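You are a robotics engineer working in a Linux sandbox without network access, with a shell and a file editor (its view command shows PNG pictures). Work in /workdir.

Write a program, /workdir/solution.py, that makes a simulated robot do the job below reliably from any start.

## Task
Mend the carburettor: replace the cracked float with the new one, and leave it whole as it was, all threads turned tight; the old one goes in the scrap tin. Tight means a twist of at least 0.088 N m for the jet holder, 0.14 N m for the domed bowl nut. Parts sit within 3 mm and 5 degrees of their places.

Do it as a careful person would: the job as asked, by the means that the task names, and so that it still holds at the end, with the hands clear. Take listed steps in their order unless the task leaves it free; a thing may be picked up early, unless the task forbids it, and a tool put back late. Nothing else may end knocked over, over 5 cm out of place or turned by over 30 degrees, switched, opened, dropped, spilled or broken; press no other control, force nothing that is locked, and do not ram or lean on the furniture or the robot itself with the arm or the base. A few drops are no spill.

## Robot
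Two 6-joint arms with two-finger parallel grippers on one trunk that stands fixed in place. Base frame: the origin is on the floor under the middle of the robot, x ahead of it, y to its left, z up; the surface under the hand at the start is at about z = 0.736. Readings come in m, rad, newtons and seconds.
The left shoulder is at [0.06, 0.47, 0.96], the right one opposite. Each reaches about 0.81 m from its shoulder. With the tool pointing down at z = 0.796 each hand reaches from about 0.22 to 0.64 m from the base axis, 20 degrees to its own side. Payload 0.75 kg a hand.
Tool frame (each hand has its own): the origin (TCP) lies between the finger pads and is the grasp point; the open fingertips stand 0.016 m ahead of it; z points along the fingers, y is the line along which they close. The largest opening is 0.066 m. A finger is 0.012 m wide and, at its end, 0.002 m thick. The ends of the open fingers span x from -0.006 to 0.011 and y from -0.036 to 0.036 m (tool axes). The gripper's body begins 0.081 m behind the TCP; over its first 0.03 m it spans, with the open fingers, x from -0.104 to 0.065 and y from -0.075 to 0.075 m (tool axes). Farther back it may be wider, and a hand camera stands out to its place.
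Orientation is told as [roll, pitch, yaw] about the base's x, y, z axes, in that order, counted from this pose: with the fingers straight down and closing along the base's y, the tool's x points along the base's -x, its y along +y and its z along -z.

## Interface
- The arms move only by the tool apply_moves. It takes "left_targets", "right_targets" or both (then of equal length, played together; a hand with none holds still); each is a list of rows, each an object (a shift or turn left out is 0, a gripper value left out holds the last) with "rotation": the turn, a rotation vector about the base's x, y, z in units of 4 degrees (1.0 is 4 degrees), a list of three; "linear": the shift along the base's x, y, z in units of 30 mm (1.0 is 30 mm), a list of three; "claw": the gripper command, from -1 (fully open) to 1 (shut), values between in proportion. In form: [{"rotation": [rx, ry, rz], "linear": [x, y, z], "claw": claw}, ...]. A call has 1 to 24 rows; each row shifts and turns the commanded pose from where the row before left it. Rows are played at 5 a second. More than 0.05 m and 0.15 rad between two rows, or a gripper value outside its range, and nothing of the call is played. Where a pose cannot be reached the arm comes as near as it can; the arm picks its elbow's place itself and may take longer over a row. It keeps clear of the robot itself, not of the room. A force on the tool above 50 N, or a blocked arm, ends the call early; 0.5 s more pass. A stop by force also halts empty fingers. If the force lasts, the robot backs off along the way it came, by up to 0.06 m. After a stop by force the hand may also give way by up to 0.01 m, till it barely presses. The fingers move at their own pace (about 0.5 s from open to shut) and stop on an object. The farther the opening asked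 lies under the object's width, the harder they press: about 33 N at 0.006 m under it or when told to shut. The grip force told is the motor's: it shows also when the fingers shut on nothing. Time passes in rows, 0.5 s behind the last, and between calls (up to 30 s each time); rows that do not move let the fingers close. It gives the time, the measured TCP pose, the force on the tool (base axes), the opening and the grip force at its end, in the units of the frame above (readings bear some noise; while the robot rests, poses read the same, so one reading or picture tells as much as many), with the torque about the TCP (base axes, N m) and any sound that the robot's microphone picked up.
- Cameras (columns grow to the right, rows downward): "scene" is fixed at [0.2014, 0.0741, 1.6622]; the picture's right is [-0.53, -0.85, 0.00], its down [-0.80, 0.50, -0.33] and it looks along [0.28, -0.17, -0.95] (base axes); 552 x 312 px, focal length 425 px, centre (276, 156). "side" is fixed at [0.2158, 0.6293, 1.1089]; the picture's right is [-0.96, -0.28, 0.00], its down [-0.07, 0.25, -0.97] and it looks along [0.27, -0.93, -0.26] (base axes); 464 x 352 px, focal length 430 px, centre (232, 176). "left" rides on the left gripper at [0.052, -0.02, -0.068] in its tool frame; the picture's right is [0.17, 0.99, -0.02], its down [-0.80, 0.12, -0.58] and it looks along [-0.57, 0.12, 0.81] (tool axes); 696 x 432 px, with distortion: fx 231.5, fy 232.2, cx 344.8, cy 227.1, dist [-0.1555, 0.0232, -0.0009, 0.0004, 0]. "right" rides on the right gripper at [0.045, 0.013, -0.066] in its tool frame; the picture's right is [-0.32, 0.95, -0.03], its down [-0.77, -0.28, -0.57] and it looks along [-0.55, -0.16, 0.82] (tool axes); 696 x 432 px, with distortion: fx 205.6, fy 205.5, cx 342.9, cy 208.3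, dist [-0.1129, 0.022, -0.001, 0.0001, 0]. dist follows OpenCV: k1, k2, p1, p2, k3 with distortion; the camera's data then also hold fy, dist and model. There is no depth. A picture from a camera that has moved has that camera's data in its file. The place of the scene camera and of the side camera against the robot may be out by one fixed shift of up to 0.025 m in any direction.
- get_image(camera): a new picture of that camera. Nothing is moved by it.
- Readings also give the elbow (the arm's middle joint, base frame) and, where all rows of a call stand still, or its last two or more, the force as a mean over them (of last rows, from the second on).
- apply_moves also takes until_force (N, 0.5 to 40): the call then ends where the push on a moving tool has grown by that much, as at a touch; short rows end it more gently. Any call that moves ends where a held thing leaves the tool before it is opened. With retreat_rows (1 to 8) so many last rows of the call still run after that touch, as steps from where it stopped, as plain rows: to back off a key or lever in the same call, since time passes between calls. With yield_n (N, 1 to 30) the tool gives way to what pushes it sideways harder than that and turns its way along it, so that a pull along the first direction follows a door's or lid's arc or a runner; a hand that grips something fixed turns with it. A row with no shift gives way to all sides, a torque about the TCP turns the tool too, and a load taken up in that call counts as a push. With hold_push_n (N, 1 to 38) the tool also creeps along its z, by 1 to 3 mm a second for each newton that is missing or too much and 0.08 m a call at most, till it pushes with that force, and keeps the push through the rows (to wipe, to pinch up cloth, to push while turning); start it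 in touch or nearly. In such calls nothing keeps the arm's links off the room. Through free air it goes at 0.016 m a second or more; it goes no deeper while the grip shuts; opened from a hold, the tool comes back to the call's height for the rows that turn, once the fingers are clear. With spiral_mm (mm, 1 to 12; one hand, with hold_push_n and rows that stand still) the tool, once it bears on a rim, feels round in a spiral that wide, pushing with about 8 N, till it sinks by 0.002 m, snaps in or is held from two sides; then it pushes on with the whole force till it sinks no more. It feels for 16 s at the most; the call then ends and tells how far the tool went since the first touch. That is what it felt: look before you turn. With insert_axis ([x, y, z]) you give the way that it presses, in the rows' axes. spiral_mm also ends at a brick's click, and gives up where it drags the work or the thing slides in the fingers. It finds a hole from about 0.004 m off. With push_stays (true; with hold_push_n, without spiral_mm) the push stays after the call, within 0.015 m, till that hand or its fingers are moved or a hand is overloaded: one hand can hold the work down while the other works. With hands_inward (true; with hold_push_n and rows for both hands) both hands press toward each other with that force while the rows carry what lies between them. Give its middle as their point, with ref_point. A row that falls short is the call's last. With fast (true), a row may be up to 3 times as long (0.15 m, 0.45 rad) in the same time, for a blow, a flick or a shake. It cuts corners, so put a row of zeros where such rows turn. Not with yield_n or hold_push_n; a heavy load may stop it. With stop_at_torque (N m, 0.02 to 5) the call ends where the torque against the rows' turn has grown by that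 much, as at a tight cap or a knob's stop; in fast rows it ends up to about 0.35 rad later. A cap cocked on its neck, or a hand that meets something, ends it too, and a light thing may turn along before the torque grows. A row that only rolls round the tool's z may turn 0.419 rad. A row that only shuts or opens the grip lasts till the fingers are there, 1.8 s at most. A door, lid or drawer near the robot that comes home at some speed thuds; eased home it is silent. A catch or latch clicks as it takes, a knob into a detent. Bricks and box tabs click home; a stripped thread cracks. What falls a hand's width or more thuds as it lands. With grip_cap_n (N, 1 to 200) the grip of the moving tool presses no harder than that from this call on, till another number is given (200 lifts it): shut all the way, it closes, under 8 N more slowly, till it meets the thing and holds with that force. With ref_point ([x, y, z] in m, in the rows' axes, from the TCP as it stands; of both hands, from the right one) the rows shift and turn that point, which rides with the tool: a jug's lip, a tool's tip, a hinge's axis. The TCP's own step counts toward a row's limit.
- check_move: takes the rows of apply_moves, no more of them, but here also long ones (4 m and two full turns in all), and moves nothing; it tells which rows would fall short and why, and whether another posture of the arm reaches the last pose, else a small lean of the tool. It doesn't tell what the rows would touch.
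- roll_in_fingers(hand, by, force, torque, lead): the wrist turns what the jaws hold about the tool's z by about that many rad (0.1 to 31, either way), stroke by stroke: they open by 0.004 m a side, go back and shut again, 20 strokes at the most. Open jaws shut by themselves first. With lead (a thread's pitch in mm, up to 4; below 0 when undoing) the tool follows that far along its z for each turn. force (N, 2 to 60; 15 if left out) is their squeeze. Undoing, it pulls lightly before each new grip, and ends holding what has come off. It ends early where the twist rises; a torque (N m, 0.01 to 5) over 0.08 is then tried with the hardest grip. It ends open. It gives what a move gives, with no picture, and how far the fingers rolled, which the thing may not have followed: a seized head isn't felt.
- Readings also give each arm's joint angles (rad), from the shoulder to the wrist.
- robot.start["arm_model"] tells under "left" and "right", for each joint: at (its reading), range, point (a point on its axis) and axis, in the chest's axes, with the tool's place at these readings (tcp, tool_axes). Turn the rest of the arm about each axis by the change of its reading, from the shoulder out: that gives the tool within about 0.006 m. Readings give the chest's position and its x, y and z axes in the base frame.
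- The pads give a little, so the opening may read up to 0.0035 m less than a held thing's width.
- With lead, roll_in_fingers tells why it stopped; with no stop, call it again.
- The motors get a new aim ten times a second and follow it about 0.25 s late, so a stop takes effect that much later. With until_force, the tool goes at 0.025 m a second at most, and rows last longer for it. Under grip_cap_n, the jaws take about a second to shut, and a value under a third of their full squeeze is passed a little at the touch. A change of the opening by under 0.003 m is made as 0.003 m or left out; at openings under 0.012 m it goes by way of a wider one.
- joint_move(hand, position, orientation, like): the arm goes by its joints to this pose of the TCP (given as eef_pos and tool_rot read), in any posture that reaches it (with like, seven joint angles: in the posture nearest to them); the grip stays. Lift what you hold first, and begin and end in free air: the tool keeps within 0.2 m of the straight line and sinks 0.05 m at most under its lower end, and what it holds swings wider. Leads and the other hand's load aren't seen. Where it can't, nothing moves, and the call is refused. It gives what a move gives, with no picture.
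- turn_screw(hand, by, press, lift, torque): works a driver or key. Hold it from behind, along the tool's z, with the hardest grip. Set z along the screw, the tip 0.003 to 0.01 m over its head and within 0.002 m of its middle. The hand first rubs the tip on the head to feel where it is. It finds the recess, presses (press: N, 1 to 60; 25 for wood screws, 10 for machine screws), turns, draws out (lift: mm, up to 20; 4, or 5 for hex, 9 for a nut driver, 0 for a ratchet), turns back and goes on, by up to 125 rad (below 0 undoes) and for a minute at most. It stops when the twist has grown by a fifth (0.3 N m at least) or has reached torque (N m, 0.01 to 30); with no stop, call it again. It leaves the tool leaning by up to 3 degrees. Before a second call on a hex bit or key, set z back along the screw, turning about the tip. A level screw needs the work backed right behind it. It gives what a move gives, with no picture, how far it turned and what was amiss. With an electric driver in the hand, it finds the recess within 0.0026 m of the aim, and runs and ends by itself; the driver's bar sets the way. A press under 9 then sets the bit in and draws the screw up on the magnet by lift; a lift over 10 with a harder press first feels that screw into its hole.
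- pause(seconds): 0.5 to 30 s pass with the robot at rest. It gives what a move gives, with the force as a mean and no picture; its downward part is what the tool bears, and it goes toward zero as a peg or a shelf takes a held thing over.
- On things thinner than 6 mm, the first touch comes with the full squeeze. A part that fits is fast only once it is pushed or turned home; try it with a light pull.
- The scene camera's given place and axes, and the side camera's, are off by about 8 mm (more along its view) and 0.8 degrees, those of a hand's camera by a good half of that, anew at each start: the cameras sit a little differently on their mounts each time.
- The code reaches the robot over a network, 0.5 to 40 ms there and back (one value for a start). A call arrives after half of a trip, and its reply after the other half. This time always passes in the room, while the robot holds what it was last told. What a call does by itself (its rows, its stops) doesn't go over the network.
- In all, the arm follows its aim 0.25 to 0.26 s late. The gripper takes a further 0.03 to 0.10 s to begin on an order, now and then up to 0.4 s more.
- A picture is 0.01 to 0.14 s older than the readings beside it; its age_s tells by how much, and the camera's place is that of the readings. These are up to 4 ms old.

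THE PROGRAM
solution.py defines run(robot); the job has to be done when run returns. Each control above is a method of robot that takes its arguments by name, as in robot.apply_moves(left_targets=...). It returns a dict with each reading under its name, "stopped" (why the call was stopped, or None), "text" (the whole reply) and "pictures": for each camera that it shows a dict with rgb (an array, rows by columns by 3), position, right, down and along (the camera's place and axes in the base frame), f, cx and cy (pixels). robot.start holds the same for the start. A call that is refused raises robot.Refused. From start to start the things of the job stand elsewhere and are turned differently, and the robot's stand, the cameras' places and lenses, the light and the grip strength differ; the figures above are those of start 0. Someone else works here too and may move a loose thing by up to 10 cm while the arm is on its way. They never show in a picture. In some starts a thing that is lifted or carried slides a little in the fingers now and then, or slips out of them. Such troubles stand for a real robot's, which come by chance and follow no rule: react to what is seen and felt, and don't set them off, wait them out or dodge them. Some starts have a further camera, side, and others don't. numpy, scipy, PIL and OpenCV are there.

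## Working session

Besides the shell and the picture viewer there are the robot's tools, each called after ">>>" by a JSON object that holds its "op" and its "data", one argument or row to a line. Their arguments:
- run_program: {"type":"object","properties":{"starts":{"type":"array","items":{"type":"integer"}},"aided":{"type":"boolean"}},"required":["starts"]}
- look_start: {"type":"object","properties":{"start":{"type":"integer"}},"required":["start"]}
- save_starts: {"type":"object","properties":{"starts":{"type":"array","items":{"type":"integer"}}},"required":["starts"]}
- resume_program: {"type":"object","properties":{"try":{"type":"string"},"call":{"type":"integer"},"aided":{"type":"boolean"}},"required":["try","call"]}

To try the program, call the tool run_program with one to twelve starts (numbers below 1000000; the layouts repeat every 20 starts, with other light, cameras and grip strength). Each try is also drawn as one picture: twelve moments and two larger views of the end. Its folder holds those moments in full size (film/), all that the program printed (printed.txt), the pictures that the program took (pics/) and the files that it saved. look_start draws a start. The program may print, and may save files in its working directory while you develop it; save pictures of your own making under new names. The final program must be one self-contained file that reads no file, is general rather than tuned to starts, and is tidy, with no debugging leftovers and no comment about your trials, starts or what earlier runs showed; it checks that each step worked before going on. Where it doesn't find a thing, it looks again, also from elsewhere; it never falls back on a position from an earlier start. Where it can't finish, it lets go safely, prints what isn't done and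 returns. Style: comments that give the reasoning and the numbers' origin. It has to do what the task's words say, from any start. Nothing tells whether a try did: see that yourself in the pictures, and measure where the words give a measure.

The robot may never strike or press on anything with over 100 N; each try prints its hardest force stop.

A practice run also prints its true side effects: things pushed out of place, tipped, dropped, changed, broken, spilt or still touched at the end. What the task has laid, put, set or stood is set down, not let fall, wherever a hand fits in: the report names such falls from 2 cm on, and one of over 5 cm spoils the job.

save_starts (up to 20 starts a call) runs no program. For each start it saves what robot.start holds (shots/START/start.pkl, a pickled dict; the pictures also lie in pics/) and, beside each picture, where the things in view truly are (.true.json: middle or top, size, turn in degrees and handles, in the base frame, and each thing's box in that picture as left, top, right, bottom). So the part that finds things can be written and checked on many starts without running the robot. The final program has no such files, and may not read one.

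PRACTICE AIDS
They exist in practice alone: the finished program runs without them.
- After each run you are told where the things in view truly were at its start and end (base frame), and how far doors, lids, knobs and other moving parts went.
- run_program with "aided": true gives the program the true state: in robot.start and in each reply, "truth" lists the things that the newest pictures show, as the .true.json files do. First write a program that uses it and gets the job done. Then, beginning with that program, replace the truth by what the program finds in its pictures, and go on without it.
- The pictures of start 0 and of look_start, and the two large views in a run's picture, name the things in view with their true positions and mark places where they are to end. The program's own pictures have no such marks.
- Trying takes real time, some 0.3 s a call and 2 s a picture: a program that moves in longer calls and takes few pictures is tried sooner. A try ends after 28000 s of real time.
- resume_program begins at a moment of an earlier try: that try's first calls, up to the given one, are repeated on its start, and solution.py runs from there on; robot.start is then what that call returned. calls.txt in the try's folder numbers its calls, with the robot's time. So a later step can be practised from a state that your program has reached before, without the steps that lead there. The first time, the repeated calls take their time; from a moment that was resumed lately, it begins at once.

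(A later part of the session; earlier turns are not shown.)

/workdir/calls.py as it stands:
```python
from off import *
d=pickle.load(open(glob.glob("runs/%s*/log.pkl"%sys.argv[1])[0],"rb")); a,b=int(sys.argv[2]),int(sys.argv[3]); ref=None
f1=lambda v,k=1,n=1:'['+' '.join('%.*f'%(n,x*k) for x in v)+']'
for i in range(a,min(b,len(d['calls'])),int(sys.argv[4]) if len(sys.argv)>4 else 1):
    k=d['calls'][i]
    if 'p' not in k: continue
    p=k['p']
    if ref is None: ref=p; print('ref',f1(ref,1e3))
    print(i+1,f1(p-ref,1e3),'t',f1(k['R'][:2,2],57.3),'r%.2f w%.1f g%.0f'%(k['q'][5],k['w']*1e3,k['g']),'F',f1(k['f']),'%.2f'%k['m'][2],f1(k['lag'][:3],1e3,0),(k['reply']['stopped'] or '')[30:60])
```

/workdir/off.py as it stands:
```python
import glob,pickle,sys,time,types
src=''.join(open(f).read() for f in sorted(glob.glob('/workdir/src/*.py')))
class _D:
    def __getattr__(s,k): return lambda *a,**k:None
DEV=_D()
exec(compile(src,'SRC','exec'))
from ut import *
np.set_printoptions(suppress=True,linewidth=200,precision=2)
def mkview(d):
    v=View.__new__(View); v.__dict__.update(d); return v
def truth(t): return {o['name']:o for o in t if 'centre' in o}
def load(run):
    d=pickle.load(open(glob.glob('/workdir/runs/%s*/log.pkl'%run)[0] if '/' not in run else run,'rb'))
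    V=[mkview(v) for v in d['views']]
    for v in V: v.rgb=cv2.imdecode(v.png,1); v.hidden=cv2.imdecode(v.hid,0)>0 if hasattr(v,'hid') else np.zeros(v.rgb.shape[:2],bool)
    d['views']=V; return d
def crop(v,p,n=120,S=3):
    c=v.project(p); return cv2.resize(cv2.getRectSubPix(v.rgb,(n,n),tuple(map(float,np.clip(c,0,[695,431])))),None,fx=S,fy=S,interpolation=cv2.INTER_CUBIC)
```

>>> {"op": "run_program", "data": {
  "starts": [433,453,473,448,451,441,442,429,436,434]
}}

```text
start 433: the program ran to its end; ended at 3181 s after 2844 calls; force stops 0; side effects: none; picture: runs/040_start433/film.png
truly, at the start (base frame, m): carburettor body middle [0.478, -0.074, 0.806], turned -81.0 degrees; float middle [0.447, -0.289, 0.75], turned 30.0 degrees; float bowl middle [0.478, -0.074, 0.843], turned -81.0 degrees; red fibre washer middle [0.478, -0.074, 0.869], turned -81.0 degrees; domed bowl nut middle [0.478, -0.074, 0.878], turned -81.0 degrees; scrap tin top [0.464, 0.076, 0.738], turned -89.0 degrees; scrap tin middle [0.464, 0.076, 0.747], turned -89.0 degrees; carburettor parts board middle [0.499, -0.296, 0.742], turned -82.0 degrees
truly, at the end (base frame, m): carburettor body middle [0.45, -0.099, 0.806], turned -88.0 degrees; float middle [0.451, -0.098, 0.83], turned 38.0 degrees; baffle plate middle [0.451, -0.099, 0.845], turned 149.0 degrees; float bowl middle [0.451, -0.098, 0.843], turned -83.0 degrees; red fibre washer middle [0.45, -0.098, 0.869], turned -73.0 degrees; jet holder middle [0.45, -0.099, 0.855], turned -14.0 degrees; domed bowl nut middle [0.45, -0.099, 0.878], turned 24.0 degrees; cracked float middle [0.461, 0.073, 0.747], turned -103.0 degrees; scrap tin top [0.463, 0.076, 0.738], turned -88.0 degrees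; carburettor parts board middle [0.499, -0.296, 0.742], turned -82.0 degrees

start 453: the program ran to its end; ended at 3184 s after 2789 calls; force stops 0; side effects: none; picture: runs/040_start453/film.png
truly, at the start (base frame, m): carburettor body middle [0.478, -0.074, 0.806], turned -81.0 degrees; float middle [0.447, -0.289, 0.75], turned 30.0 degrees; float bowl middle [0.478, -0.074, 0.843], turned -81.0 degrees; red fibre washer middle [0.478, -0.074, 0.869], turned -81.0 degrees; domed bowl nut middle [0.478, -0.074, 0.878], turned -81.0 degrees; scrap tin top [0.464, 0.076, 0.738], turned -89.0 degrees; scrap tin middle [0.464, 0.076, 0.747], turned -89.0 degrees; carburettor parts board middle [0.499, -0.296, 0.742], turned -82.0 degrees
truly, at the end (base frame, m): carburettor body middle [0.461, -0.092, 0.806], turned -85.0 degrees; float middle [0.461, -0.092, 0.83], turned 43.0 degrees; baffle plate middle [0.461, -0.092, 0.845], turned -80.0 degrees; float bowl middle [0.461, -0.092, 0.843], turned -89.0 degrees; red fibre washer middle [0.461, -0.092, 0.869], turned -90.0 degrees; jet holder middle [0.461, -0.092, 0.855], turned -55.0 degrees; domed bowl nut middle [0.461, -0.092, 0.878], turned -125.0 degrees; cracked float middle [0.467, 0.074, 0.747], turned -37.0 degrees; scrap tin top [0.464, 0.076, 0.738], turned -89.0 degrees; carburettor parts board middle [0.499, -0.296, 0.742], turned -82.0 degrees

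start 473: the program ran to its end; ended at 1286 s after 1014 calls; force stops 0; side effects: none; picture: runs/040_start473/film.png
truly, at the start (base frame, m): carburettor body middle [0.478, -0.074, 0.806], turned -81.0 degrees; float middle [0.447, -0.289, 0.75], turned 30.0 degrees; float bowl middle [0.478, -0.074, 0.843], turned -81.0 degrees; red fibre washer middle [0.478, -0.074, 0.869], turned -81.0 degrees; domed bowl nut middle [0.478, -0.074, 0.878], turned -81.0 degrees; scrap tin top [0.464, 0.076, 0.738], turned -89.0 degrees; carburettor parts board middle [0.499, -0.296, 0.742], turned -82.0 degrees; scrap tin middle [0.464, 0.076, 0.747], turned -89.0 degrees
truly, at the end (base frame, m): carburettor body middle [0.483, -0.062, 0.806], turned -71.0 degrees; float middle [0.447, -0.289, 0.75], turned 30.0 degrees; baffle plate middle [0.483, -0.061, 0.845], turned -70.0 degrees; float bowl middle [0.321, -0.005, 0.759], turned -57.0 degrees; red fibre washer middle [0.478, -0.465, 0.736], turned -106.0 degrees; jet holder middle [0.334, -0.156, 0.739], turned -105.0 degrees; domed bowl nut middle [0.352, -0.218, 0.742], turned 69.0 degrees; cracked float middle [0.483, -0.061, 0.83], turned -71.0 degrees; scrap tin top [0.464, 0.076, 0.738], turned -89.0 degrees; carburettor parts board middle [0.499, -0.296, 0.742], turned -82.0 degrees
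Stopped: the baffle is out of reach. Not done: baffle to the table, cracked float to the tin, new float to the stud, baffle to the stud, jet holder to the stud, bowl to the stud, washer to the stud, domed nut to the stud.

start 448: the program ran to its end; ended at 3173 s after 2801 calls; force stops 0; side effects: none; picture: runs/040_start448/film.png
truly, at the start (base frame, m): carburettor body middle [0.371, 0.011, 0.818], turned -85.0 degrees; float middle [0.402, -0.224, 0.763], turned -49.0 degrees; float bowl middle [0.371, 0.011, 0.855], turned -85.0 degrees; red fibre washer middle [0.371, 0.011, 0.881], turned -85.0 degrees; domed bowl nut middle [0.371, 0.011, 0.89], turned -85.0 degrees; scrap tin top [0.44, 0.175, 0.751], turned -39.0 degrees; scrap tin middle [0.44, 0.175, 0.759], turned -39.0 degrees; carburettor parts board middle [0.447, -0.18, 0.755], turned -75.0 degrees
truly, at the end (base frame, m): carburettor body middle [0.37, 0.012, 0.818], turned -85.0 degrees; float middle [0.369, 0.012, 0.842], turned -29.0 degrees; float bowl middle [0.37, 0.012, 0.855], turned -86.0 degrees; red fibre washer middle [0.369, 0.012, 0.881], turned -75.0 degrees; domed bowl nut middle [0.37, 0.012, 0.89], turned 0.0 degrees; cracked float middle [0.439, 0.176, 0.759], turned -67.0 degrees; scrap tin top [0.441, 0.175, 0.751], turned -39.0 degrees; scrap tin middle [0.441, 0.175, 0.759], turned -39.0 degrees; carburettor parts board middle [0.448, -0.179, 0.755], turned -75.0 degrees

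start 451: the program ran to its end; ended at 3096 s after 2681 calls; force stops 0; side effects: none; picture: runs/040_start451/film.png
truly, at the start (base frame, m): carburettor body middle [0.383, -0.023, 0.802], turned -82.0 degrees; float middle [0.37, -0.187, 0.746], turned -105.0 degrees; float bowl middle [0.383, -0.023, 0.838], turned -82.0 degrees; red fibre washer middle [0.383, -0.023, 0.864], turned -82.0 degrees; domed bowl nut middle [0.383, -0.023, 0.873], turned -82.0 degrees; scrap tin top [0.454, 0.13, 0.734], turned -97.0 degrees; carburettor parts board middle [0.353, -0.253, 0.738], turned -105.0 degrees; scrap tin middle [0.454, 0.13, 0.743], turned -97.0 degrees; carburettor leaflet middle [0.691, -0.029, 0.863], turned -100.0 degrees
truly, at the end (base frame, m): carburettor body middle [0.378, -0.03, 0.802], turned -81.0 degrees; float middle [0.378, -0.029, 0.825], turned -78.0 degrees; float bowl middle [0.379, -0.029, 0.838], turned -76.0 degrees; domed bowl nut middle [0.378, -0.03, 0.873], turned 75.0 degrees; cracked float middle [0.455, 0.13, 0.742], turned -64.0 degrees; scrap tin top [0.454, 0.13, 0.734], turned -97.0 degrees; carburettor parts board middle [0.354, -0.253, 0.738], turned -105.0 degrees

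start 441: the program ran to its end; ended at 3144 s after 2717 calls; force stops 0; side effects: none; picture: runs/040_start441/film.png
truly, at the start (base frame, m): carburettor body middle [0.435, -0.051, 0.806], turned -96.0 degrees; float middle [0.373, -0.168, 0.749], turned -100.0 degrees; float bowl middle [0.435, -0.051, 0.843], turned -96.0 degrees; red fibre washer middle [0.435, -0.051, 0.87], turned -96.0 degrees; domed bowl nut middle [0.435, -0.051, 0.879], turned -96.0 degrees; scrap tin top [0.467, 0.115, 0.736], turned -73.0 degrees; scrap tin middle [0.467, 0.115, 0.744], turned -73.0 degrees; carburettor parts board middle [0.401, -0.26, 0.74], turned -93.0 degrees
truly, at the end (base frame, m): carburettor body middle [0.437, -0.055, 0.806], turned -101.0 degrees; float middle [0.437, -0.056, 0.83], turned 48.0 degrees; float bowl middle [0.438, -0.055, 0.843], turned -101.0 degrees; red fibre washer middle [0.437, -0.055, 0.87], turned -105.0 degrees; domed bowl nut middle [0.437, -0.055, 0.879], turned 8.0 degrees; cracked float middle [0.47, 0.115, 0.745], turned -84.0 degrees; scrap tin top [0.468, 0.115, 0.736], turned -73.0 degrees; carburettor parts board middle [0.403, -0.26, 0.74], turned -93.0 degrees

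start 442: the program ran to its end; ended at 3345 s after 2891 calls; force stops 0; side effects: none; picture: runs/040_start442/film.png
truly, at the start (base frame, m): carburettor body middle [0.345, -0.001, 0.817], turned -79.0 degrees; float middle [0.404, -0.256, 0.762], turned -23.0 degrees; float bowl middle [0.345, -0.001, 0.854], turned -79.0 degrees; red fibre washer middle [0.345, -0.001, 0.879], turned -79.0 degrees; domed bowl nut middle [0.345, -0.001, 0.888], turned -79.0 degrees; scrap tin top [0.479, 0.072, 0.75], turned -102.0 degrees; scrap tin middle [0.479, 0.072, 0.758], turned -102.0 degrees; carburettor parts board middle [0.451, -0.284, 0.754], turned -85.0 degrees
truly, at the end (base frame, m): carburettor body middle [0.343, -0.009, 0.817], turned -81.0 degrees; float middle [0.343, -0.01, 0.841], turned 15.0 degrees; baffle plate middle [0.343, -0.009, 0.856], turned -82.0 degrees; float bowl middle [0.343, -0.01, 0.854], turned -80.0 degrees; red fibre washer middle [0.343, -0.01, 0.879], turned -80.0 degrees; jet holder middle [0.343, -0.009, 0.865], turned 100.0 degrees; domed bowl nut middle [0.343, -0.009, 0.888], turned -79.0 degrees; cracked float middle [0.479, 0.071, 0.758], turned -80.0 degrees; scrap tin top [0.479, 0.072, 0.75], turned -102.0 degrees; carburettor parts board middle [0.452, -0.284, 0.754], turned -85.0 degrees

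start 429: the program ran to its end; ended at 3288 s after 2810 calls; force stops 0; side effects: none; picture: runs/040_start429/film.png
truly, at the start (base frame, m): carburettor body middle [0.326, -0.106, 0.807], turned -63.0 degrees; float middle [0.386, -0.256, 0.752], turned -34.0 degrees; float bowl middle [0.326, -0.106, 0.843], turned -63.0 degrees; red fibre washer middle [0.326, -0.106, 0.869], turned -63.0 degrees; domed bowl nut middle [0.326, -0.106, 0.878], turned -63.0 degrees; scrap tin top [0.43, 0.067, 0.74], turned -111.0 degrees; scrap tin middle [0.43, 0.067, 0.748], turned -111.0 degrees; carburettor parts board middle [0.395, -0.324, 0.744], turned -93.0 degrees; carburettor leaflet middle [0.758, 0.02, 0.869], turned -96.0 degrees
truly, at the end (base frame, m): carburettor body middle [0.317, -0.113, 0.807], turned -63.0 degrees; float middle [0.317, -0.113, 0.83], turned -13.0 degrees; float bowl middle [0.317, -0.112, 0.843], turned -68.0 degrees; domed bowl nut middle [0.317, -0.113, 0.878], turned -138.0 degrees; cracked float middle [0.433, 0.067, 0.748], turned -44.0 degrees; scrap tin top [0.43, 0.067, 0.74], turned -111.0 degrees; carburettor parts board middle [0.397, -0.323, 0.744], turned -93.0 degrees

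start 436: the program ran to its end; ended at 7292 s after 6448 calls; force stops 0; side effects: none; picture: runs/040_start436/film.png
truly, at the start (base frame, m): carburettor body middle [0.358, -0.061, 0.818], turned -83.0 degrees; float middle [0.288, -0.298, 0.761], turned 154.0 degrees; float bowl middle [0.358, -0.061, 0.855], turned -83.0 degrees; red fibre washer middle [0.358, -0.061, 0.881], turned -83.0 degrees; domed bowl nut middle [0.358, -0.061, 0.89], turned -83.0 degrees; scrap tin top [0.452, 0.079, 0.749], turned -112.0 degrees; carburettor parts board middle [0.33, -0.289, 0.753], turned -95.0 degrees; scrap tin middle [0.452, 0.079, 0.758], turned -112.0 degrees; carburettor leaflet middle [0.672, -0.023, 0.878], turned -93.0 degrees
truly, at the end (base frame, m): carburettor body middle [0.358, -0.065, 0.818], turned -86.0 degrees; float middle [0.358, -0.066, 0.841], turned 167.0 degrees; baffle plate middle [0.358, -0.065, 0.857], turned 47.0 degrees; float bowl middle [0.458, -0.42, 0.77], turned -130.0 degrees; red fibre washer middle [0.457, -0.239, 0.747], turned -127.0 degrees; jet holder middle [0.358, -0.065, 0.866], turned -80.0 degrees; domed bowl nut middle [0.455, -0.31, 0.753], turned -67.0 degrees; cracked float middle [0.454, 0.078, 0.758], turned -67.0 degrees; scrap tin top [0.452, 0.079, 0.749], turned -112.0 degrees; carburettor parts board middle [0.334, -0.288, 0.753], turned -95.0 degrees
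Stopped: the jet holder does not get tight. Not done: jet holder to the stud, bowl to the stud, washer to the stud, domed nut to the stud.

start 434: the program ran to its end; ended at 3215 s after 2748 calls; force stops 0; side effects: none; picture: runs/040_start434/film.png
truly, at the start (base frame, m): carburettor body middle [0.373, 0.069, 0.812], turned -77.0 degrees; float middle [0.354, -0.153, 0.757], turned -43.0 degrees; float bowl middle [0.373, 0.069, 0.849], turned -77.0 degrees; red fibre washer middle [0.373, 0.069, 0.875], turned -77.0 degrees; domed bowl nut middle [0.373, 0.069, 0.884], turned -77.0 degrees; scrap tin top [0.473, 0.204, 0.744], turned -84.0 degrees; scrap tin middle [0.473, 0.204, 0.753], turned -84.0 degrees; carburettor parts board middle [0.39, -0.186, 0.748], turned -109.0 degrees
truly, at the end (base frame, m): carburettor body middle [0.375, 0.072, 0.812], turned -75.0 degrees; float middle [0.375, 0.072, 0.836], turned -62.0 degrees; float bowl middle [0.375, 0.072, 0.849], turned -76.0 degrees; red fibre washer middle [0.375, 0.072, 0.875], turned -75.0 degrees; domed bowl nut middle [0.375, 0.072, 0.884], turned -131.0 degrees; cracked float middle [0.475, 0.202, 0.753], turned -57.0 degrees; scrap tin top [0.473, 0.204, 0.744], turned -84.0 degrees; carburettor parts board middle [0.39, -0.186, 0.748], turned -109.0 degrees; scrap tin middle [0.473, 0.204, 0.753], turned -84.0 degrees
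```

```bash
cd /workdir && grep -v "nut at\|regrip\|undone" runs/040_start473/notes.txt | cut -c1-150 | head -90
```

```text
   0 == survey
  56 right carb 0.5894809 [ 0.48 -0.08  0.88] 0.7481 [ -2.01  -9.16  -2.33 -28.76  -5.86 -23.58]
  56 left carb 0.61805576 [ 0.46 -0.08  0.87] 0.7364 [  3.55  -0.42  -3.49 -62.94  34.4   21.04]
  74 main right foot [485.17 -80.04 748.06] scale 0.9683 share 0.8627
  74 tin 0.9122 [473.17  69.96 748.06]
  74 float 0.9164 0.3727 [ 448.   -291.04  755.81]
  96 touch [1.1 -1.0 -2.0] w0.0 F6 
 144 touch [-0.1 0.9 -7.8] w0.0 F11 
 154 scale 1.006 camera z 2.644
 154 CP 0
 170 body [-0.13  0.01  0.71] 0.9634
 170 route right 0 0.4495
 170 == take domed nut
 202 flats [15.2 14.5 13.9] 0.07987
 397 == set domed nut
 423 down [2.4 1.3 0.2] w13.2 F11 
 425 released [0.0 0.0 0.0] w28.1 F0 
 439 seen [-5.4  -2.57 -0.17] 0.9975 0.8978
 439 CP 1
 458 body [-0.23  0.57 -1.59] 1
 458 route right 0 0.4188
 458 == take washer
 496 touched [1.5 1.4 1.4] w30.4 F2 
 496 miss [ 2.08 -0.02  1.45]
 497 gripped [2.2 2.2 0.0] w19.1 F-1 
 515 == set washer
 545 down [-1.2 -0.2 0.3] w18.8 F11 
 548 released [0.3 -0.1 0.1] w35.0 F-1 
 558 seen [ 1.2   0.35 -1.13] 1 0.9
 558 CP 2
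 574 body [-0.    0.88 -1.6 ] 1
 574 route right 0.08727 0.09629
 584 body [ 0.4   0.74 -2.04] 1
 584 == take bowl
 637 pre-grip [-0.6 -0.2 -0.6] w66.0 F-0 
 638 gripped [0.8 1.1 15.9] w55.8 F-0 
 670 == set bowl
 698 down [0.9 2.2 0.4] w55.4 F5 
 700 released [0.9 0.1 0.0] w65.7 F0 
 727 seen [-0.77 -0.53 -0.5 ] 0.8152 0.6245
 727 CP 3
 742 body [-0.4  -0.32  1.62] 0.8741
 742 route right 0 0.4548
 742 == take jet holder
 777 flats [18.8 16.5  5.3] 0.1479
 869 == set jet holder
 897 down [1.2 1.6 -0.2] w15.8 F7 
 899 released [0.1 -0.3 0.0] w31.0 F-0 
 916 seen [-1.7  -1.01  0.2 ] 0.9994 0.9
 916 CP 4
 934 body [1.51 1.59 0.82] 0.8883
 934 route right 0 0.4656
 934 == take baffle
 975 pre-grip [-0.0 -0.5 -0.1] w30.0 F1 
 976 gripped [2.4 2.1 10.7] w9.2 F9 
 976 MISHAP the fingers missed the baffle [492.8  -66.48 859.11]
 977 released [0.1 0.1 -4.2] w29.0 F1 
1011 inspect 0 0.9788 [-1.2  0.   0. ]
1011 body [-0.42 -0.02  1.92] 0.8161
1011 body [-0.01  0.01  1.71] 0.8393
1011 route right 0 inf
1011 Traceback (most recent call last):
  File "solution.py", line 1888, in run
    job.move(*to_do[0])
    ~~~~~~~~^^^^^^^^^^^
  File "solution.py", line 1840, in move
    arm, lean = self.route(part, [part.place] + goals)
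                ~~~~~~~~~~^^^^^^^^^^^^^^^^^^^^^^^^^^^^
  File "solution.py", line 1461, in route
    raise Trouble("the %s is out of reach" % part.name)
<run_path>.Trouble: the baffle is out of reach

1014 END 8
1014 RSS 371 cpu 48.18
```

```bash
cd /workdir && n=$(grep -n "put jet holder" runs/040_start436/notes.txt | head -1 | cut -d: -f1); sed -n "$n,$((n+60))p" runs/040_start436/notes.txt | cut -c1-200; grep -c MISHAP runs/040_start436/notes.txt; head -8 runs/040_start436/notes.txt | cut -c1-200
```

```text
1856 == put jet holder
1903 contact [ 0. -0.  0.] [0.7 0.9 -4.4] w18.4 F9 
1920 done up 0.8661 [ 0.01 -0.02 -0.02  0.02] [-0.4 1.1 1.1] w18.4 F-2 
1927 nut at [-0.12 -0.03 -3.08] 0.8417
1934 regrip [-0.9 0.2 0.4] w18.4 F0 
1950 done up 1.694 [-0.01  0.01  0.01 -0.01] [-0.7 -1.3 6.3] w18.4 F2 
1956 nut at [-0.01 -0.11 -2.34] 0.802
1963 regrip [0.6 0.2 1.7] w16.0 F1 
1987 done up 2.531 [ 0.01 -0.01  0.01 -0.01] [-0.6 -0.3 7.2] w16.0 F-0 
1993 nut at [-0.14  0.66 -1.36] 0.831
2007 regrip [-0.3 0.0 0.4] w16.0 F2 
2046 done up 3.355 [0.02 0.   0.   0.01] [0.0 -0.9 5.2] w16.0 F4 
2052 nut at [ 0.17 -0.26 -0.78] 0.8221
2066 regrip [-0.5 -0.2 -1.1] w16.0 F2 
2106 done up 4.201 [-0.01  0.    0.04  0.02] [-0.1 -1.9 2.9] w16.0 F1 
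2112 nut at [ 0.22 -0.41 -0.79] 0.8474
2129 regrip [-2.1 -1.1 -0.5] w16.3 F-0 
2167 done up 5.026 [-0.05  0.02  0.03 -0.01] [-0.7 -3.2 3.0] w16.3 F1 
2173 nut at [-0.01 -0.65 -0.5 ] 0.8114
2181 regrip [-0.1 0.3 0.2] w16.0 F1 
2224 done up 5.87 [-0.02 -0.02  0.    0.01] [-0.2 -0.7 3.6] w16.0 F4 
2231 nut at [ 0.08  0.46 -0.28] 0.8086
2248 regrip [-0.6 -0.2 0.4] w16.0 F0 
2289 done up 6.694 [ 0.04 -0.03  0.01 -0.01] [0.4 -1.1 4.4] w16.0 F0 
2296 nut at [ 0.13 -0.45 -0.38] 0.8347
2299 regrip [0.4 -0.7 0.4] w16.0 F1 
2339 done up 7.538 [-0.02 -0.03  0.02  0.01] [-0.7 -1.6 4.5] w16.0 F-0 
2347 nut at [-0.05  0.24 -0.52] 0.8428
2374 regrip [0.4 0.2 1.0] w16.0 F0 
2374 MISHAP the jet holder does not get tight [351.16 -61.53 871.32]
2375 released [-0.5 0.3 -0.0] w30.9 F-0 
2401 inspect 0 0.9837 [0.2 0.2 0. ]
2401 body [ 0.13 -0.63 -0.84] 0.9583
2401 body [-0.    0.   -0.84] 0.9541
2401 route right 0 0
2401 == take jet holder
2450 flats [17.7 18.7 16.3] 0.2458
2456 nut at [ 0.85  0.34 -0.79] 0.9072
2463 regrip [-0.4 -0.0 0.8] w15.6 F0 
2466 undone 0.9182 -0.2122 [-0.7 -0.6 4.0] w15.6 F2 
2472 nut at [-0.82 -0.36 -1.63] 0.9219
2475 regrip [0.0 -0.3 -0.6] w16.0 F0 
2478 undone 1.752 1.099 [-0.6 -0.2 4.8] w16.0 F0 
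2484 nut at [ 0.19  0.11 -1.71] 0.8469
2489 regrip [-0.8 -0.1 -0.6] w16.0 F0 
2492 undone 2.586 0.1013 [-0.4 -0.1 4.8] w16.0 F0 
2498 nut at [ 0.11 -0.1  -2.76] 0.8501
2526 regrip [-0.4 -0.6 0.6] w16.0 F-1 
2529 undone 3.42 -0.005964 [-0.3 -0.4 6.7] w16.0 F2 
2535 nut at [-0.01  0.36 -2.97] 0.903
2542 regrip [-0.3 -1.5 -0.2] w16.0 F-0 
2545 undone 4.252 -0.09322 [-0.7 -1.3 6.6] w16.0 F-0 
2551 nut at [-0.05 -0.39 -3.04] 0.8675
2556 regrip [-0.3 0.4 0.0] w16.0 F-1 
2559 undone 5.085 -0.1923 [-0.6 -0.4 7.3] w16.0 F3 
2579 == set jet holder
2607 down [1.2 -0.1 3.4] w16.0 F9 
2610 released [0.3 -0.4 -0.0] w30.9 F-0 
2624 seen [-0.1   0.1  -4.23] 0.8899 0.9915
2638 body [-0.43 -0.05 -0.43] 0.9158
2638 route right 0 0
8
   0 == survey
  56 right carb 0.6983938 [ 0.35 -0.06  0.88] 0.753 [-1.07 -6.71 -1.25 10.21 36.14 10.38]
  56 left carb 0.63494563 [ 0.36 -0.06  0.89] 0.7485 [  1.18  -5.06   0.54 -37.21 -17.57  91.49]
  73 main right foot [351.21 -60.02 753.03] scale 0.9599 share 0.8218
  73 tin 0.9241 [445.21  75.98 753.03]
  73 float 1 0.4738 [ 283.   -295.02  760.71]
 101 touch [0.5 -0.2 2.2] w0.0 F14 
 144 touch [-0.2 0.8 -2.8] w0.0 F9 
```

```bash
cd /workdir && n=$(grep -n "take jet holder" runs/040_start436/notes.txt | head -1 | cut -d: -f1); sed -n "$n,$((n+48))p" runs/040_start436/notes.txt | cut -c1-160; echo ...; grep -A7 "pick jet holder" runs/040_start436/notes.txt | head -10 | cut -c1-160; grep "contact" runs/040_start436/notes.txt; grep -h -A1 "put jet holder" runs/040_start4[2345][1-489]/notes.txt | grep contact
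```

```text
 732 == take jet holder
 776 flats [17.3 18.7 17.3] 0.3491
 782 nut at [ 0.35  0.44 -0.78] 0.7804
 797 regrip [-0.5 0.0 -1.4] w15.6 F3 
 800 undone 0.7656 0.8688 [0.1 -0.0 2.9] w15.6 F8 
 808 nut at [ 0.1  -0.18 -0.77] 0.8812
 815 regrip [-0.3 -0.6 -0.2] w16.0 F-0 
 818 undone 1.599 0.803 [-0.7 -0.3 4.9] w16.0 F4 
 826 nut at [ 0.1  -0.01 -0.76] 0.8256
 834 regrip [-0.5 -0.1 0.3] w16.0 F-1 
 837 undone 2.433 0.802 [-0.6 0.1 6.2] w16.0 F6 
 844 nut at [-0.28 -0.   -0.55] 0.8059
 848 regrip [-0.1 -0.5 0.9] w16.0 F4 
 852 undone 3.265 0.7141 [-0.7 -0.3 7.5] w16.0 F1 
 858 nut at [ 0.15  0.   -1.01] 0.7626
 862 regrip [-0.4 -0.2 0.5] w16.0 F0 
 865 undone 4.097 0.5973 [-0.2 -0.1 7.9] w16.0 F5 
 871 nut at [-0.12 -0.01 -1.27] 0.8055
 876 regrip [-0.3 0.2 1.6] w16.0 F4 
 879 undone 4.932 0.2924 [-0.6 -0.2 9.4] w16.0 F5 
 901 == set jet holder
 903 STOP stopped in row 22 (right hand): the held thing left the tool; the commanded pose is now the measured one
 904 MISHAP the jet holder slipped out of the fingers [ 362.13 -229.24  944.16]
 905 released [-0.1 -0.0 -0.0] w30.9 F-0 
 915 seen [  13.8     5.4  -179.93] -0.1113 0.00125
 915 seen [  16.86   36.5  -179.93] 0.709 0.8032
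 938 fallen 0.861 [ 0.38 -0.19  0.76] [-0.71  0.71  0.  ] upright 0.5926 else 0.861
 952 body [-0.49 -0.07 -0.24] 0.788
 952 route right 0 0.06566
 952 == stand jet holder
 982 gripped 0 [1.6 -0.1 -0.6] w18.7 F6 
1008 down [-0.7  -0.    0.71] [0.7 0.1 7.8] w18.7 F7 
1026 seen [-1.26 -1.81  0.26] 0.8908 0.9969
1051 fallen 0.05375 [ 0.36 -0.27  0.76] [0. 0. 1.] upright 0.05375 else 0.01442
1051 CP 4
1066 body [-0.02 -0.06 -0.68] 0.7584
1066 route right 0 0
1066 == take baffle
1105 pre-grip [-0.0 -0.4 -1.2] w29.9 F-1 
1106 gripped [1.1 1.3 3.2] w15.6 F-1 
1128 == set baffle
1159 down [1.3 1.0 0.2] w15.6 F13 
1162 released [0.2 0.2 -0.0] w29.9 F-1 
1180 seen [-0.69  0.2  -0.38] 0.9982 0.891
1180 CP 5
1199 body [ 0.24  0.02 -0.92] 0.7582
1199 route left 0.2618 0.5236
1218 body [-1.28 -0.73 -0.34] 0.9329
1218 == take cracked float
...
1738 == pick jet holder
1744 seen [-4.2  1.8  0. ] -0.1327 -0.03258
1744 seen [-46.21  33.59   0.  ] 0.8942 0.9988
1744 MISHAP the jet holder has been moved [ 359.04 -262.2   933.29]
1745 released [0.0 0.0 0.0] w66.0 F0 
1758 seen [-0.11  0.01 -0.  ] 0.8902 0.9881
1783 fallen 0.978 [ 0.31 -0.23  0.76] [0. 0. 1.] upright 0.978 else 0.6806
1796 body [ 0.12 -0.09  0.87] 0.936
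--
1796 == pick jet holder
1530 contact [ 0. -0.  0.] [0.3 0.0 -1.5] w44.2 F10 
1705 contact [ 0. -0.  0.] [0.6 0.2 -1.0] w15.0 F9 
1903 contact [ 0. -0.  0.] [0.7 0.9 -4.4] w18.4 F9 
2754 contact [ 0. -0.  0.] [1.1 0.3 -4.6] w16.0 F9 
3552 contact [ 0. -0.  0.] [0.9 0.2 -4.7] w16.0 F5 
4349 contact [ 0. -0.  0.] [0.4 0.1 -4.5] w16.0 F8 
5188 contact [ 0. -0.  0.] [0.7 1.0 -2.9] w16.0 F13 
5989 contact [ 0. -0.  0.] [0.1 0.9 -4.3] w16.0 F10 
1682 contact [ 0. -0.  0.] [0.3 0.7 0.5] w15.6 F12 
1786 contact [ 0. -0.  0.] [0.7 0.4 0.6] w16.0 F10 
1682 contact [ 0. -0.  0.] [0.6 -0.6 -0.6] w15.8 F8 
1646 contact [ 0. -0.  0.] [0.3 0.3 0.5] w16.2 F10 
1810 contact [ 0. -0.  0.] [-0.3 -0.1 -1.7] w15.8 F12 
1758 contact [ 0. -0.  0.] [0.2 -0.0 0.3] w16.0 F14 
1659 contact [0. 0. 0.] [0.6 0.1 -0.2] w15.7 F12 
1771 contact [ 0. -0.  0.] [0.7 -0.4 -0.6] w16.0 F11 
```

```bash
cd /workdir && cat > t_jet.py <<'E'
from off import *
d=load('040_start436'); V=d['views']
print(V[0].__dict__.keys())
def near(c): return min(V,key=lambda v:abs(v.call-c))
rows=[]
foot=np.array([351.2,-61,753.])/1e3
items=[(732,foot+[0,0,.12]),(782,foot+[0,0,.12]),(871,foot+[0,0,.124]),(938,np.array([.379,-.193,.768])),(930,np.array([.379,-.193,.768])),
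(1783,np.array([.313,-.229,.765])),(1927,foot+[0,0,.12]),(2347,foot+[0,0,.12]),(2401,foot+[0,0,.12]),(924,np.array([.379,-.193,.768]))]
ims=[]
for c,p in items:
    v=near(c); im=crop(v,p,70,4); cv2.putText(im,str(v.call),(3,14),0,.5,(255,255,0)); ims.append(im)
W=np.vstack([np.hstack(ims[:5]),np.hstack(ims[5:])]); cv2.imwrite('/tmp/jet.png',W[...,::-1])
E
python3 t_jet.py
```

```text
dict_keys(['K', 'dist', 'C', 'R', 'motors', 'call', 'tag', 'side', 'p', 'pt', 'Rt', 'width', 'load', 'hid', 'png', 'rgb', 'hidden'])
```

View /tmp/jet.png

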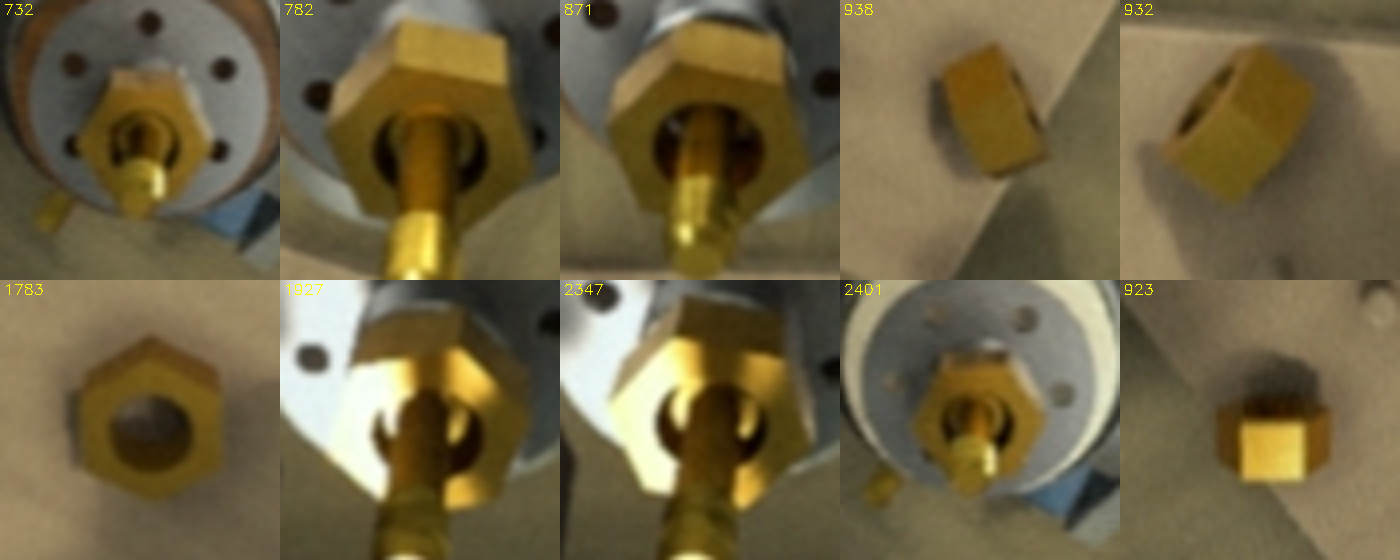

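```bash
cd /workdir && grep "nut at\|undone\|NOT FREE" runs/040_start473/notes.txt | cut -c1-100; cat dev_head.py | sed -n 1,110p | cut -c1-220; ls *.py
```

```text
 208 nut at [ 0.37 -0.82 -0.35] 0.9975
 239 undone 0.8966 0.1117 [-1.0 -0.6 1.1] w12.9 F15 
 249 nut at [ 0.24  0.64 -0.3 ] 0.998
 274 undone 1.73 1.13 [2.1 1.7 6.7] w13.2 F-4 
 283 nut at [ 1.95  1.68 -0.05] 0.9949
 303 undone 2.562 0.7973 [-0.3 -0.3 5.0] w13.2 F-0 
 312 nut at [ 0.08  0.23 -0.16] 0.9773
 329 undone 3.394 0.4977 [-0.9 -0.4 3.3] w13.2 F-6 
 335 nut at [ 0.26 -0.08 -0.26] 0.9909
 350 undone 4.228 0.4073 [-0.1 0.3 5.8] w13.2 F1 
 358 nut at [-0.18  0.08 -0.24] 0.9947
 373 undone 5.062 1.119 [1.2 1.1 7.7] w13.2 F-7 
 379 nut at [ 0.75  0.9  -0.04] 0.9952
 391 undone 5.895 2.863 [2.8 2.3 11.1] w13.2 F3 
 783 nut at [ 2.13  7.75 -0.14] 0.8973
 793 undone 0.9092 0.5786 [-2.3 -2.3 3.1] w15.8 F1 
 802 nut at [-1.37 -1.61  0.17] 0.9647
 808 undone 1.743 0.6845 [-0.6 -0.1 6.1] w15.8 F0 
 815 nut at [-0.25 -0.12 -0.19] 0.9595
 823 undone 2.575 1.009 [1.4 0.5 6.2] w15.8 F-1 
 829 nut at [ 0.21  0.13 -0.09] 0.9233
 843 undone 3.409 1.001 [-0.7 -0.9 1.3] w15.8 F1 
 849 nut at [-0.06 -0.73 -0.55] 0.948
 858 undone 4.242 4.816 [2.1 2.0 10.0] w15.8 F-2 
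import pickle as _pk, traceback as _tb, time as _time, base64 as _b64, zlib as _zl
class _Dev:
    def __init__(s): s.calls=[]; s.views=[]; s.notes=[]; s.data={}; s.tag=''
    def __getattr__(s,k): return lambda *a,**k:None
    def note(s,*a):
        import numpy as np
        with np.printoptions(suppress=True,precision=2,linewidth=200):
            s.notes.append('%4d '%len(s.calls)+' '.join(('%.4g'%x if isinstance(x,float) else str(x)) for x in a))
    def view(s,v,arm): v.call=len(s.calls); v.tag=s.tag; v.side=arm.side; v.p=arm.tcp; v.pt=arm.p; v.Rt=arm.R; v.width=arm.width; v.load=arm.load and arm.load.name; s.views.append(s.pack(v))
    def snap(s,arm):
        if 'truth' not in s.data['start']: return
        arm.look(); T=[o for o in s.calls[-1]['reply'].get('truth',[]) if 'centre' in o]; key=s.tag.split()[-1]
        s.note('     T',*['%s %s y%.0f t%s'%(o['name'][-9:],[round(x*1e3) for x in o['centre']],o['yaw'],o.get('tilt')) for o in T if o['name'].endswith('body') or key in o['name'].replace('bowl nut','nut').replace('floa
    def st(s,a,c,*x):
        f1=lambda v,k=1,n=1:'['+' '.join('%.*f'%(n,x*k) for x in v)+']'
        s.note(*x,f1(a.p-c,1e3),'w%.1f'%(a.width*1e3),'F%.0f'%a.force[2],a.reply.get('sound',''))
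    def checkpoint(s,job,n):
        def flat(o): return {k:v for k,v in o.__dict__.items() if k not in('robot','kin','reply','load','arms','parts','main','working','last_round')}
        s.keep('cp%d'%n,_pk.loads(_pk.dumps(dict(n=n,job=flat(job),arms=[(flat(a),a.kin.origin) for a in job.arms],parts={k:flat(p) for k,p in job.parts.items()},main=job.arms.index(job.main),working=job.arms.index(job.w
        s.note('CP',n)
    def mark(s,t): s.tag=t; s.note('==',t)
    def keep(s,k,v): s.data[k]=v
    def took(s,arm):
        if s.calls and hasattr(arm,"aim"): s.calls[-1].update(side=arm.side,p=arm.p,R=arm.R,q=arm.q,w=arm.width,g=arm.squeeze,f=arm.force,m=arm.moment,lead=arm.kin.pose(arm.aim)[0]-arm.kin.pose(arm.motors)[0],lag=arm.aim
    def pack(s,v):
        import cv2
        return {**{k:x for k,x in v.__dict__.items() if k not in('rgb','hidden')},'hid':cv2.imencode('.png',v.hidden.astype('uint8'))[1],'png':cv2.imencode('.jpg',v.rgb,[cv2.IMWRITE_JPEG_QUALITY,96,cv2.IMWRITE_JPEG_SAMPL
    def recal(s,views):
        for v in views:
            for i,x in enumerate(s.views):
                if x['call']==v.call: s.views[i]=s.pack(v)
    def dump(s):
        import resource; s.note('RSS',resource.getrusage(0).ru_maxrss//1000,'cpu',_time.process_time()); V=s.views
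        _pk.dump(dict(calls=s.calls,views=V,data=s.data),open('log.pkl','wb')); open('notes.txt','w').write('\n'.join(s.notes)+'\n')
DEV=_Dev()
class _Robot:
    def __init__(s,r): s._r=r; s.start=r.start; s.Refused=r.Refused; DEV.keep('start',dict(r.start))
    def __getattr__(s,k):
        def f(**a):
            r=getattr(s._r,k)(**a)
            DEV.calls.append(dict(name=k,tag=DEV.tag,args={x:(len(y) if x.endswith('targets') else y) for x,y in a.items()},reply={x:y for x,y in r.items() if x!='pictures'}))
            return r
        return f
base.py
build.py
calls.py
dev_head.py
dev_tail.py
e1.py
ed.py
fitm.py
lib.py
mk_abs.py
mk_nut.py
mkds.py
mkds2.py
mont.py
moved.py
off.py
old_vision.py
probe.py
resume.py
sfm.py
solution.py
solution_final_a.py
t_abs.py
t_abs2.py
t_abs3.py
t_abs4.py
t_b.py
t_bare.py
t_bf.py
t_c.py
t_c2.py
t_cal.py
t_cam.py
t_drop.py
t_e.py
t_e2.py
t_f.py
t_fit.py
t_fl.py
t_g.py
t_gx.py
t_h.py
t_h2.py
t_h3.py
t_h4.py
t_i.py
t_i2.py
t_j.py
t_jet.py
t_l.py
t_marg.py
t_n.py
t_nut.py
t_nut2.py
t_o.py
t_p.py
t_park.py
t_plan.py
t_r.py
t_r2.py
t_r3.py
t_r4.py
t_rise.py
t_room.py
t_s.py
t_seen.py
t_sh.py
t_sh2.py
t_slip.py
t_stud.py
t_t.py
t_t2.py
t_t3.py
t_tin.py
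t_tin2.py
t_turns.py
t_v.py
t_w.py
t_x.py
t_z.py
tab.py
ut.py
x1.py
x_common.py
x_drag.py
x_drop.py
x_tip.py
x_w.py
x_w2.py
x_washer.py
```

```bash
cd /workdir && python3 calls.py 040_start473 760 782; cat resume.py; cat x_drag.py | head -30
```

```text
ref [488.5 -75.6 877.7]
761 [0.0 0.0 0.0] t [-0.9 -0.9] r-0.00 w31.4 g0 F [3.7 3.6 1.5] -0.04 [-0 -24 -4] 
762 [-0.0 -0.0 0.1] t [-0.9 -0.9] r-0.00 w31.4 g0 F [-1.0 -1.2 -0.2] 0.03 [-0 -25 5] 
763 [0.2 0.6 -3.8] t [-0.9 -0.8] r-0.00 w31.4 g0 F [4.4 3.3 1.1] 0.04 [-1 -29 6] 
764 [-0.3 0.1 -8.0] t [-1.1 -1.0] r-0.00 w31.4 g0 F [4.8 4.2 1.0] -0.02 [-1 -27 -4] 
765 [-0.1 0.0 -10.8] t [-1.2 -1.0] r-0.00 w31.4 g0 F [5.0 4.5 0.8] 0.02 [-0 -29 -3] 
766 [-0.3 0.1 -13.6] t [-1.1 -1.0] r-0.00 w31.4 g0 F [5.6 5.1 0.5] 0.00 [-1 -28 -8] 
767 [-0.4 -0.3 -16.0] t [-1.2 -1.2] r-0.00 w31.4 g0 F [6.2 5.8 0.8] -0.01 [-1 -29 -9] 
768 [-1.5 -0.2 -18.3] t [-1.5 -1.2] r-0.00 w31.4 g0 F [1.5 2.2 0.0] 0.03 [-1 -23 -16] 
769 [-1.1 -0.9 -18.4] t [-1.5 -1.2] r-0.00 w18.8 g10 F [3.5 3.1 0.4] 0.00 [0 -23 -16] 
770 [-1.1 -0.8 -18.4] t [-1.5 -1.2] r-0.00 w30.7 g0 F [4.3 4.0 0.7] -0.01 [0 -24 -15] 
771 [-1.6 -0.5 -17.4] t [-1.4 -1.4] r0.35 w30.7 g0 F [-4.6 -4.1 -2.1] 0.02 [-2 -25 -9] 
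772 [-1.5 -0.1 -13.5] t [-1.4 -1.1] r0.34 w16.5 g8 F [5.4 4.1 7.1] -0.02 [-1 -20 -6] 
773 [-1.0 0.2 -10.7] t [-1.3 -0.9] r0.34 w30.4 g0 F [-6.6 -6.9 -1.4] 0.03 [-0 -22 6] 
774 [-0.6 0.6 -14.4] t [-1.4 -0.9] r0.69 w30.4 g0 F [4.0 3.6 1.1] 0.00 [-0 -27 4] 
775 [-0.1 1.2 -10.2] t [-0.8 -0.8] r0.69 w5.3 g8 F [5.4 5.7 9.2] 0.01 [-2 -19 4] 
776 [1.4 -0.9 -9.8] t [-0.8 -0.8] r0.70 w31.4 g0 F [1.7 -0.9 3.8] -0.01 [2 -16 -0] 
777 [-2.0 2.1 -10.0] t [-1.0 -0.7] r1.04 w31.0 g0 F [-3.0 -1.6 5.7] 0.05 [-4 -14 -6] 
778 [-0.1 0.8 -8.0] t [-1.0 -0.7] r0.68 w31.4 g0 F [-7.3 -6.5 -0.6] -0.01 [-0 -16 5] 
779 [-0.6 1.2 -6.6] t [-1.1 -0.5] r0.68 w35.3 g0 F [2.3 2.3 0.6] -0.02 [-0 -16 10] 
780 [-0.4 0.8 -8.2] t [-1.0 -0.6] r-0.38 w35.3 g0 F [1.8 1.1 0.9] -0.02 [-0 -14 1] 
782 [-1.2 1.1 -11.4] t [-1.0 -0.9] r2.76 w35.3 g0 F [3.3 3.2 0.6] 0.02 [-3 -14 -10] 
def restore(robot):
    S=_pk.loads(_b64.b64decode(STATE)); robot.start={**S['start'],**robot.start,'pictures':S['start']['pictures']}
    job=Job(robot); job.__dict__.update(S['job']); r=robot.pause(seconds=.5)
    job.parts={}
    for k,d in S['parts'].items():
        p=job.parts[k]=Part(k,job.mm,**PARTS[k]); p.__dict__.update({x:y for x,y in d.items() if x in('place','on','home')})
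    for a,(d,o) in zip(job.arms,S['arms']): a.__dict__.update(d); a.kin.move(o); a.take(r)
    job.main,job.working=job.arms[S['main']],job.arms[S['working']]
    DEV.keep('start0',S['start']); return job,S['n']
def run(robot):
    job,n0=restore(robot)
    for n,step in enumerate(STEPS):
        if n0<=n<globals().get('UPTO',99): DEV.checkpoint(job,n); job.move(*step)
    job.withdraw(); DEV.note('DONE')
TN={'domed nut':'domed bowl nut','jet holder':'jet holder','baffle':'baffle plate','bowl':'float bowl','new float':'float','washer':'washer','cracked float':'cracked float'}
def tr(robot,name):
    T=[o for o in robot.get_image(camera='right').get('truth',[]) if 'centre' in o and o['name'].endswith(TN[name])]
    DEV.note('TRUTH',name,*[(o['centre'],o['yaw'],o['tilt']) for o in T]); return T[0] if T else None
def knock(job,robot,name,heading):
    """practice only: lay an upright part on its side (the baffle falls on its hub)"""
    arm,part=job.main,job.parts[name]; job.look_for(arm,part,0.0); tr(robot,name)
    any_way=np.radians(np.arange(0,360,30))+heading; DEV.mark('knock '+name)
    R=job.slant(arm,part,part.place,any_way,-UP,-UP)[1]; middle=part.place+UP*part.height*(.7 if name=='baffle' else .5); goal=middle+R@[-.003,0,.004]
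    job.travel(arm,goal+UP*(part.radius+.02),R,part.opening)
    if not arm.creep(goal,R): arm.bear(0)
    arm.grip(part.squeeze); DEV.st(arm,goal,'gripped',R[2,0]); part.place,axis=middle,UP@arm.R; arm.carry(part); DEV.snap(arm)
    cost,R,spot=min(((*job.slant(arm,part,s,any_way[::4],axis,-UP),s) for s in job.free_spots(arm,part)[7::20]),key=lambda w:round(w[0],1))
    job.travel(arm,spot+UP*(part.radius+.025),R); arm.creep(spot-.01*UP,R); DEV.st(arm,spot,'down',R[2,0],arm.R@axis); arm.bear(0); DEV.snap(arm)
    part.place=np.r_[arm.p[:2],spot[2]]; arm.release(FULL_OPENING); arm.creep(arm.p+UP*2*part.radius,R,step=.004,limit=8)


MOST_LEAN=np.radians(46)
def run(robot):
    job,n0=restore(robot); arm=job.main; part=job.parts['baffle']; any_way=np.radians(np.arange(0,360,30))
    for k,cap in enumerate((8,4,2)):
        for j in range(3):
            if part.axis[2]<1: break
            knock(job,robot,'baffle',3.0+j); job.track_down(arm,part,0.0,True)
        DEV.mark('drag baffle')
        R=job.slant(arm,part,part.place,any_way,-UP,part.axis)[1]; middle=part.place+UP*.0088; goal=middle+R@[-.003,0,.004]
        job.travel(arm,goal+UP*.03,R,.054)
        if not arm.creep(goal,R): arm.bear(0)
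        arm.grip(10); DEV.st(arm,goal,'gripped',R[2,0]); part.place,axis=middle,part.axis@arm.R; arm.carry(part)
        cost,R,spot=min(((*job.slant(arm,part,s,any_way,axis,UP),s) for s in job.free_spots(arm,part)[::20]),key=lambda w:round(w[0],1))
```

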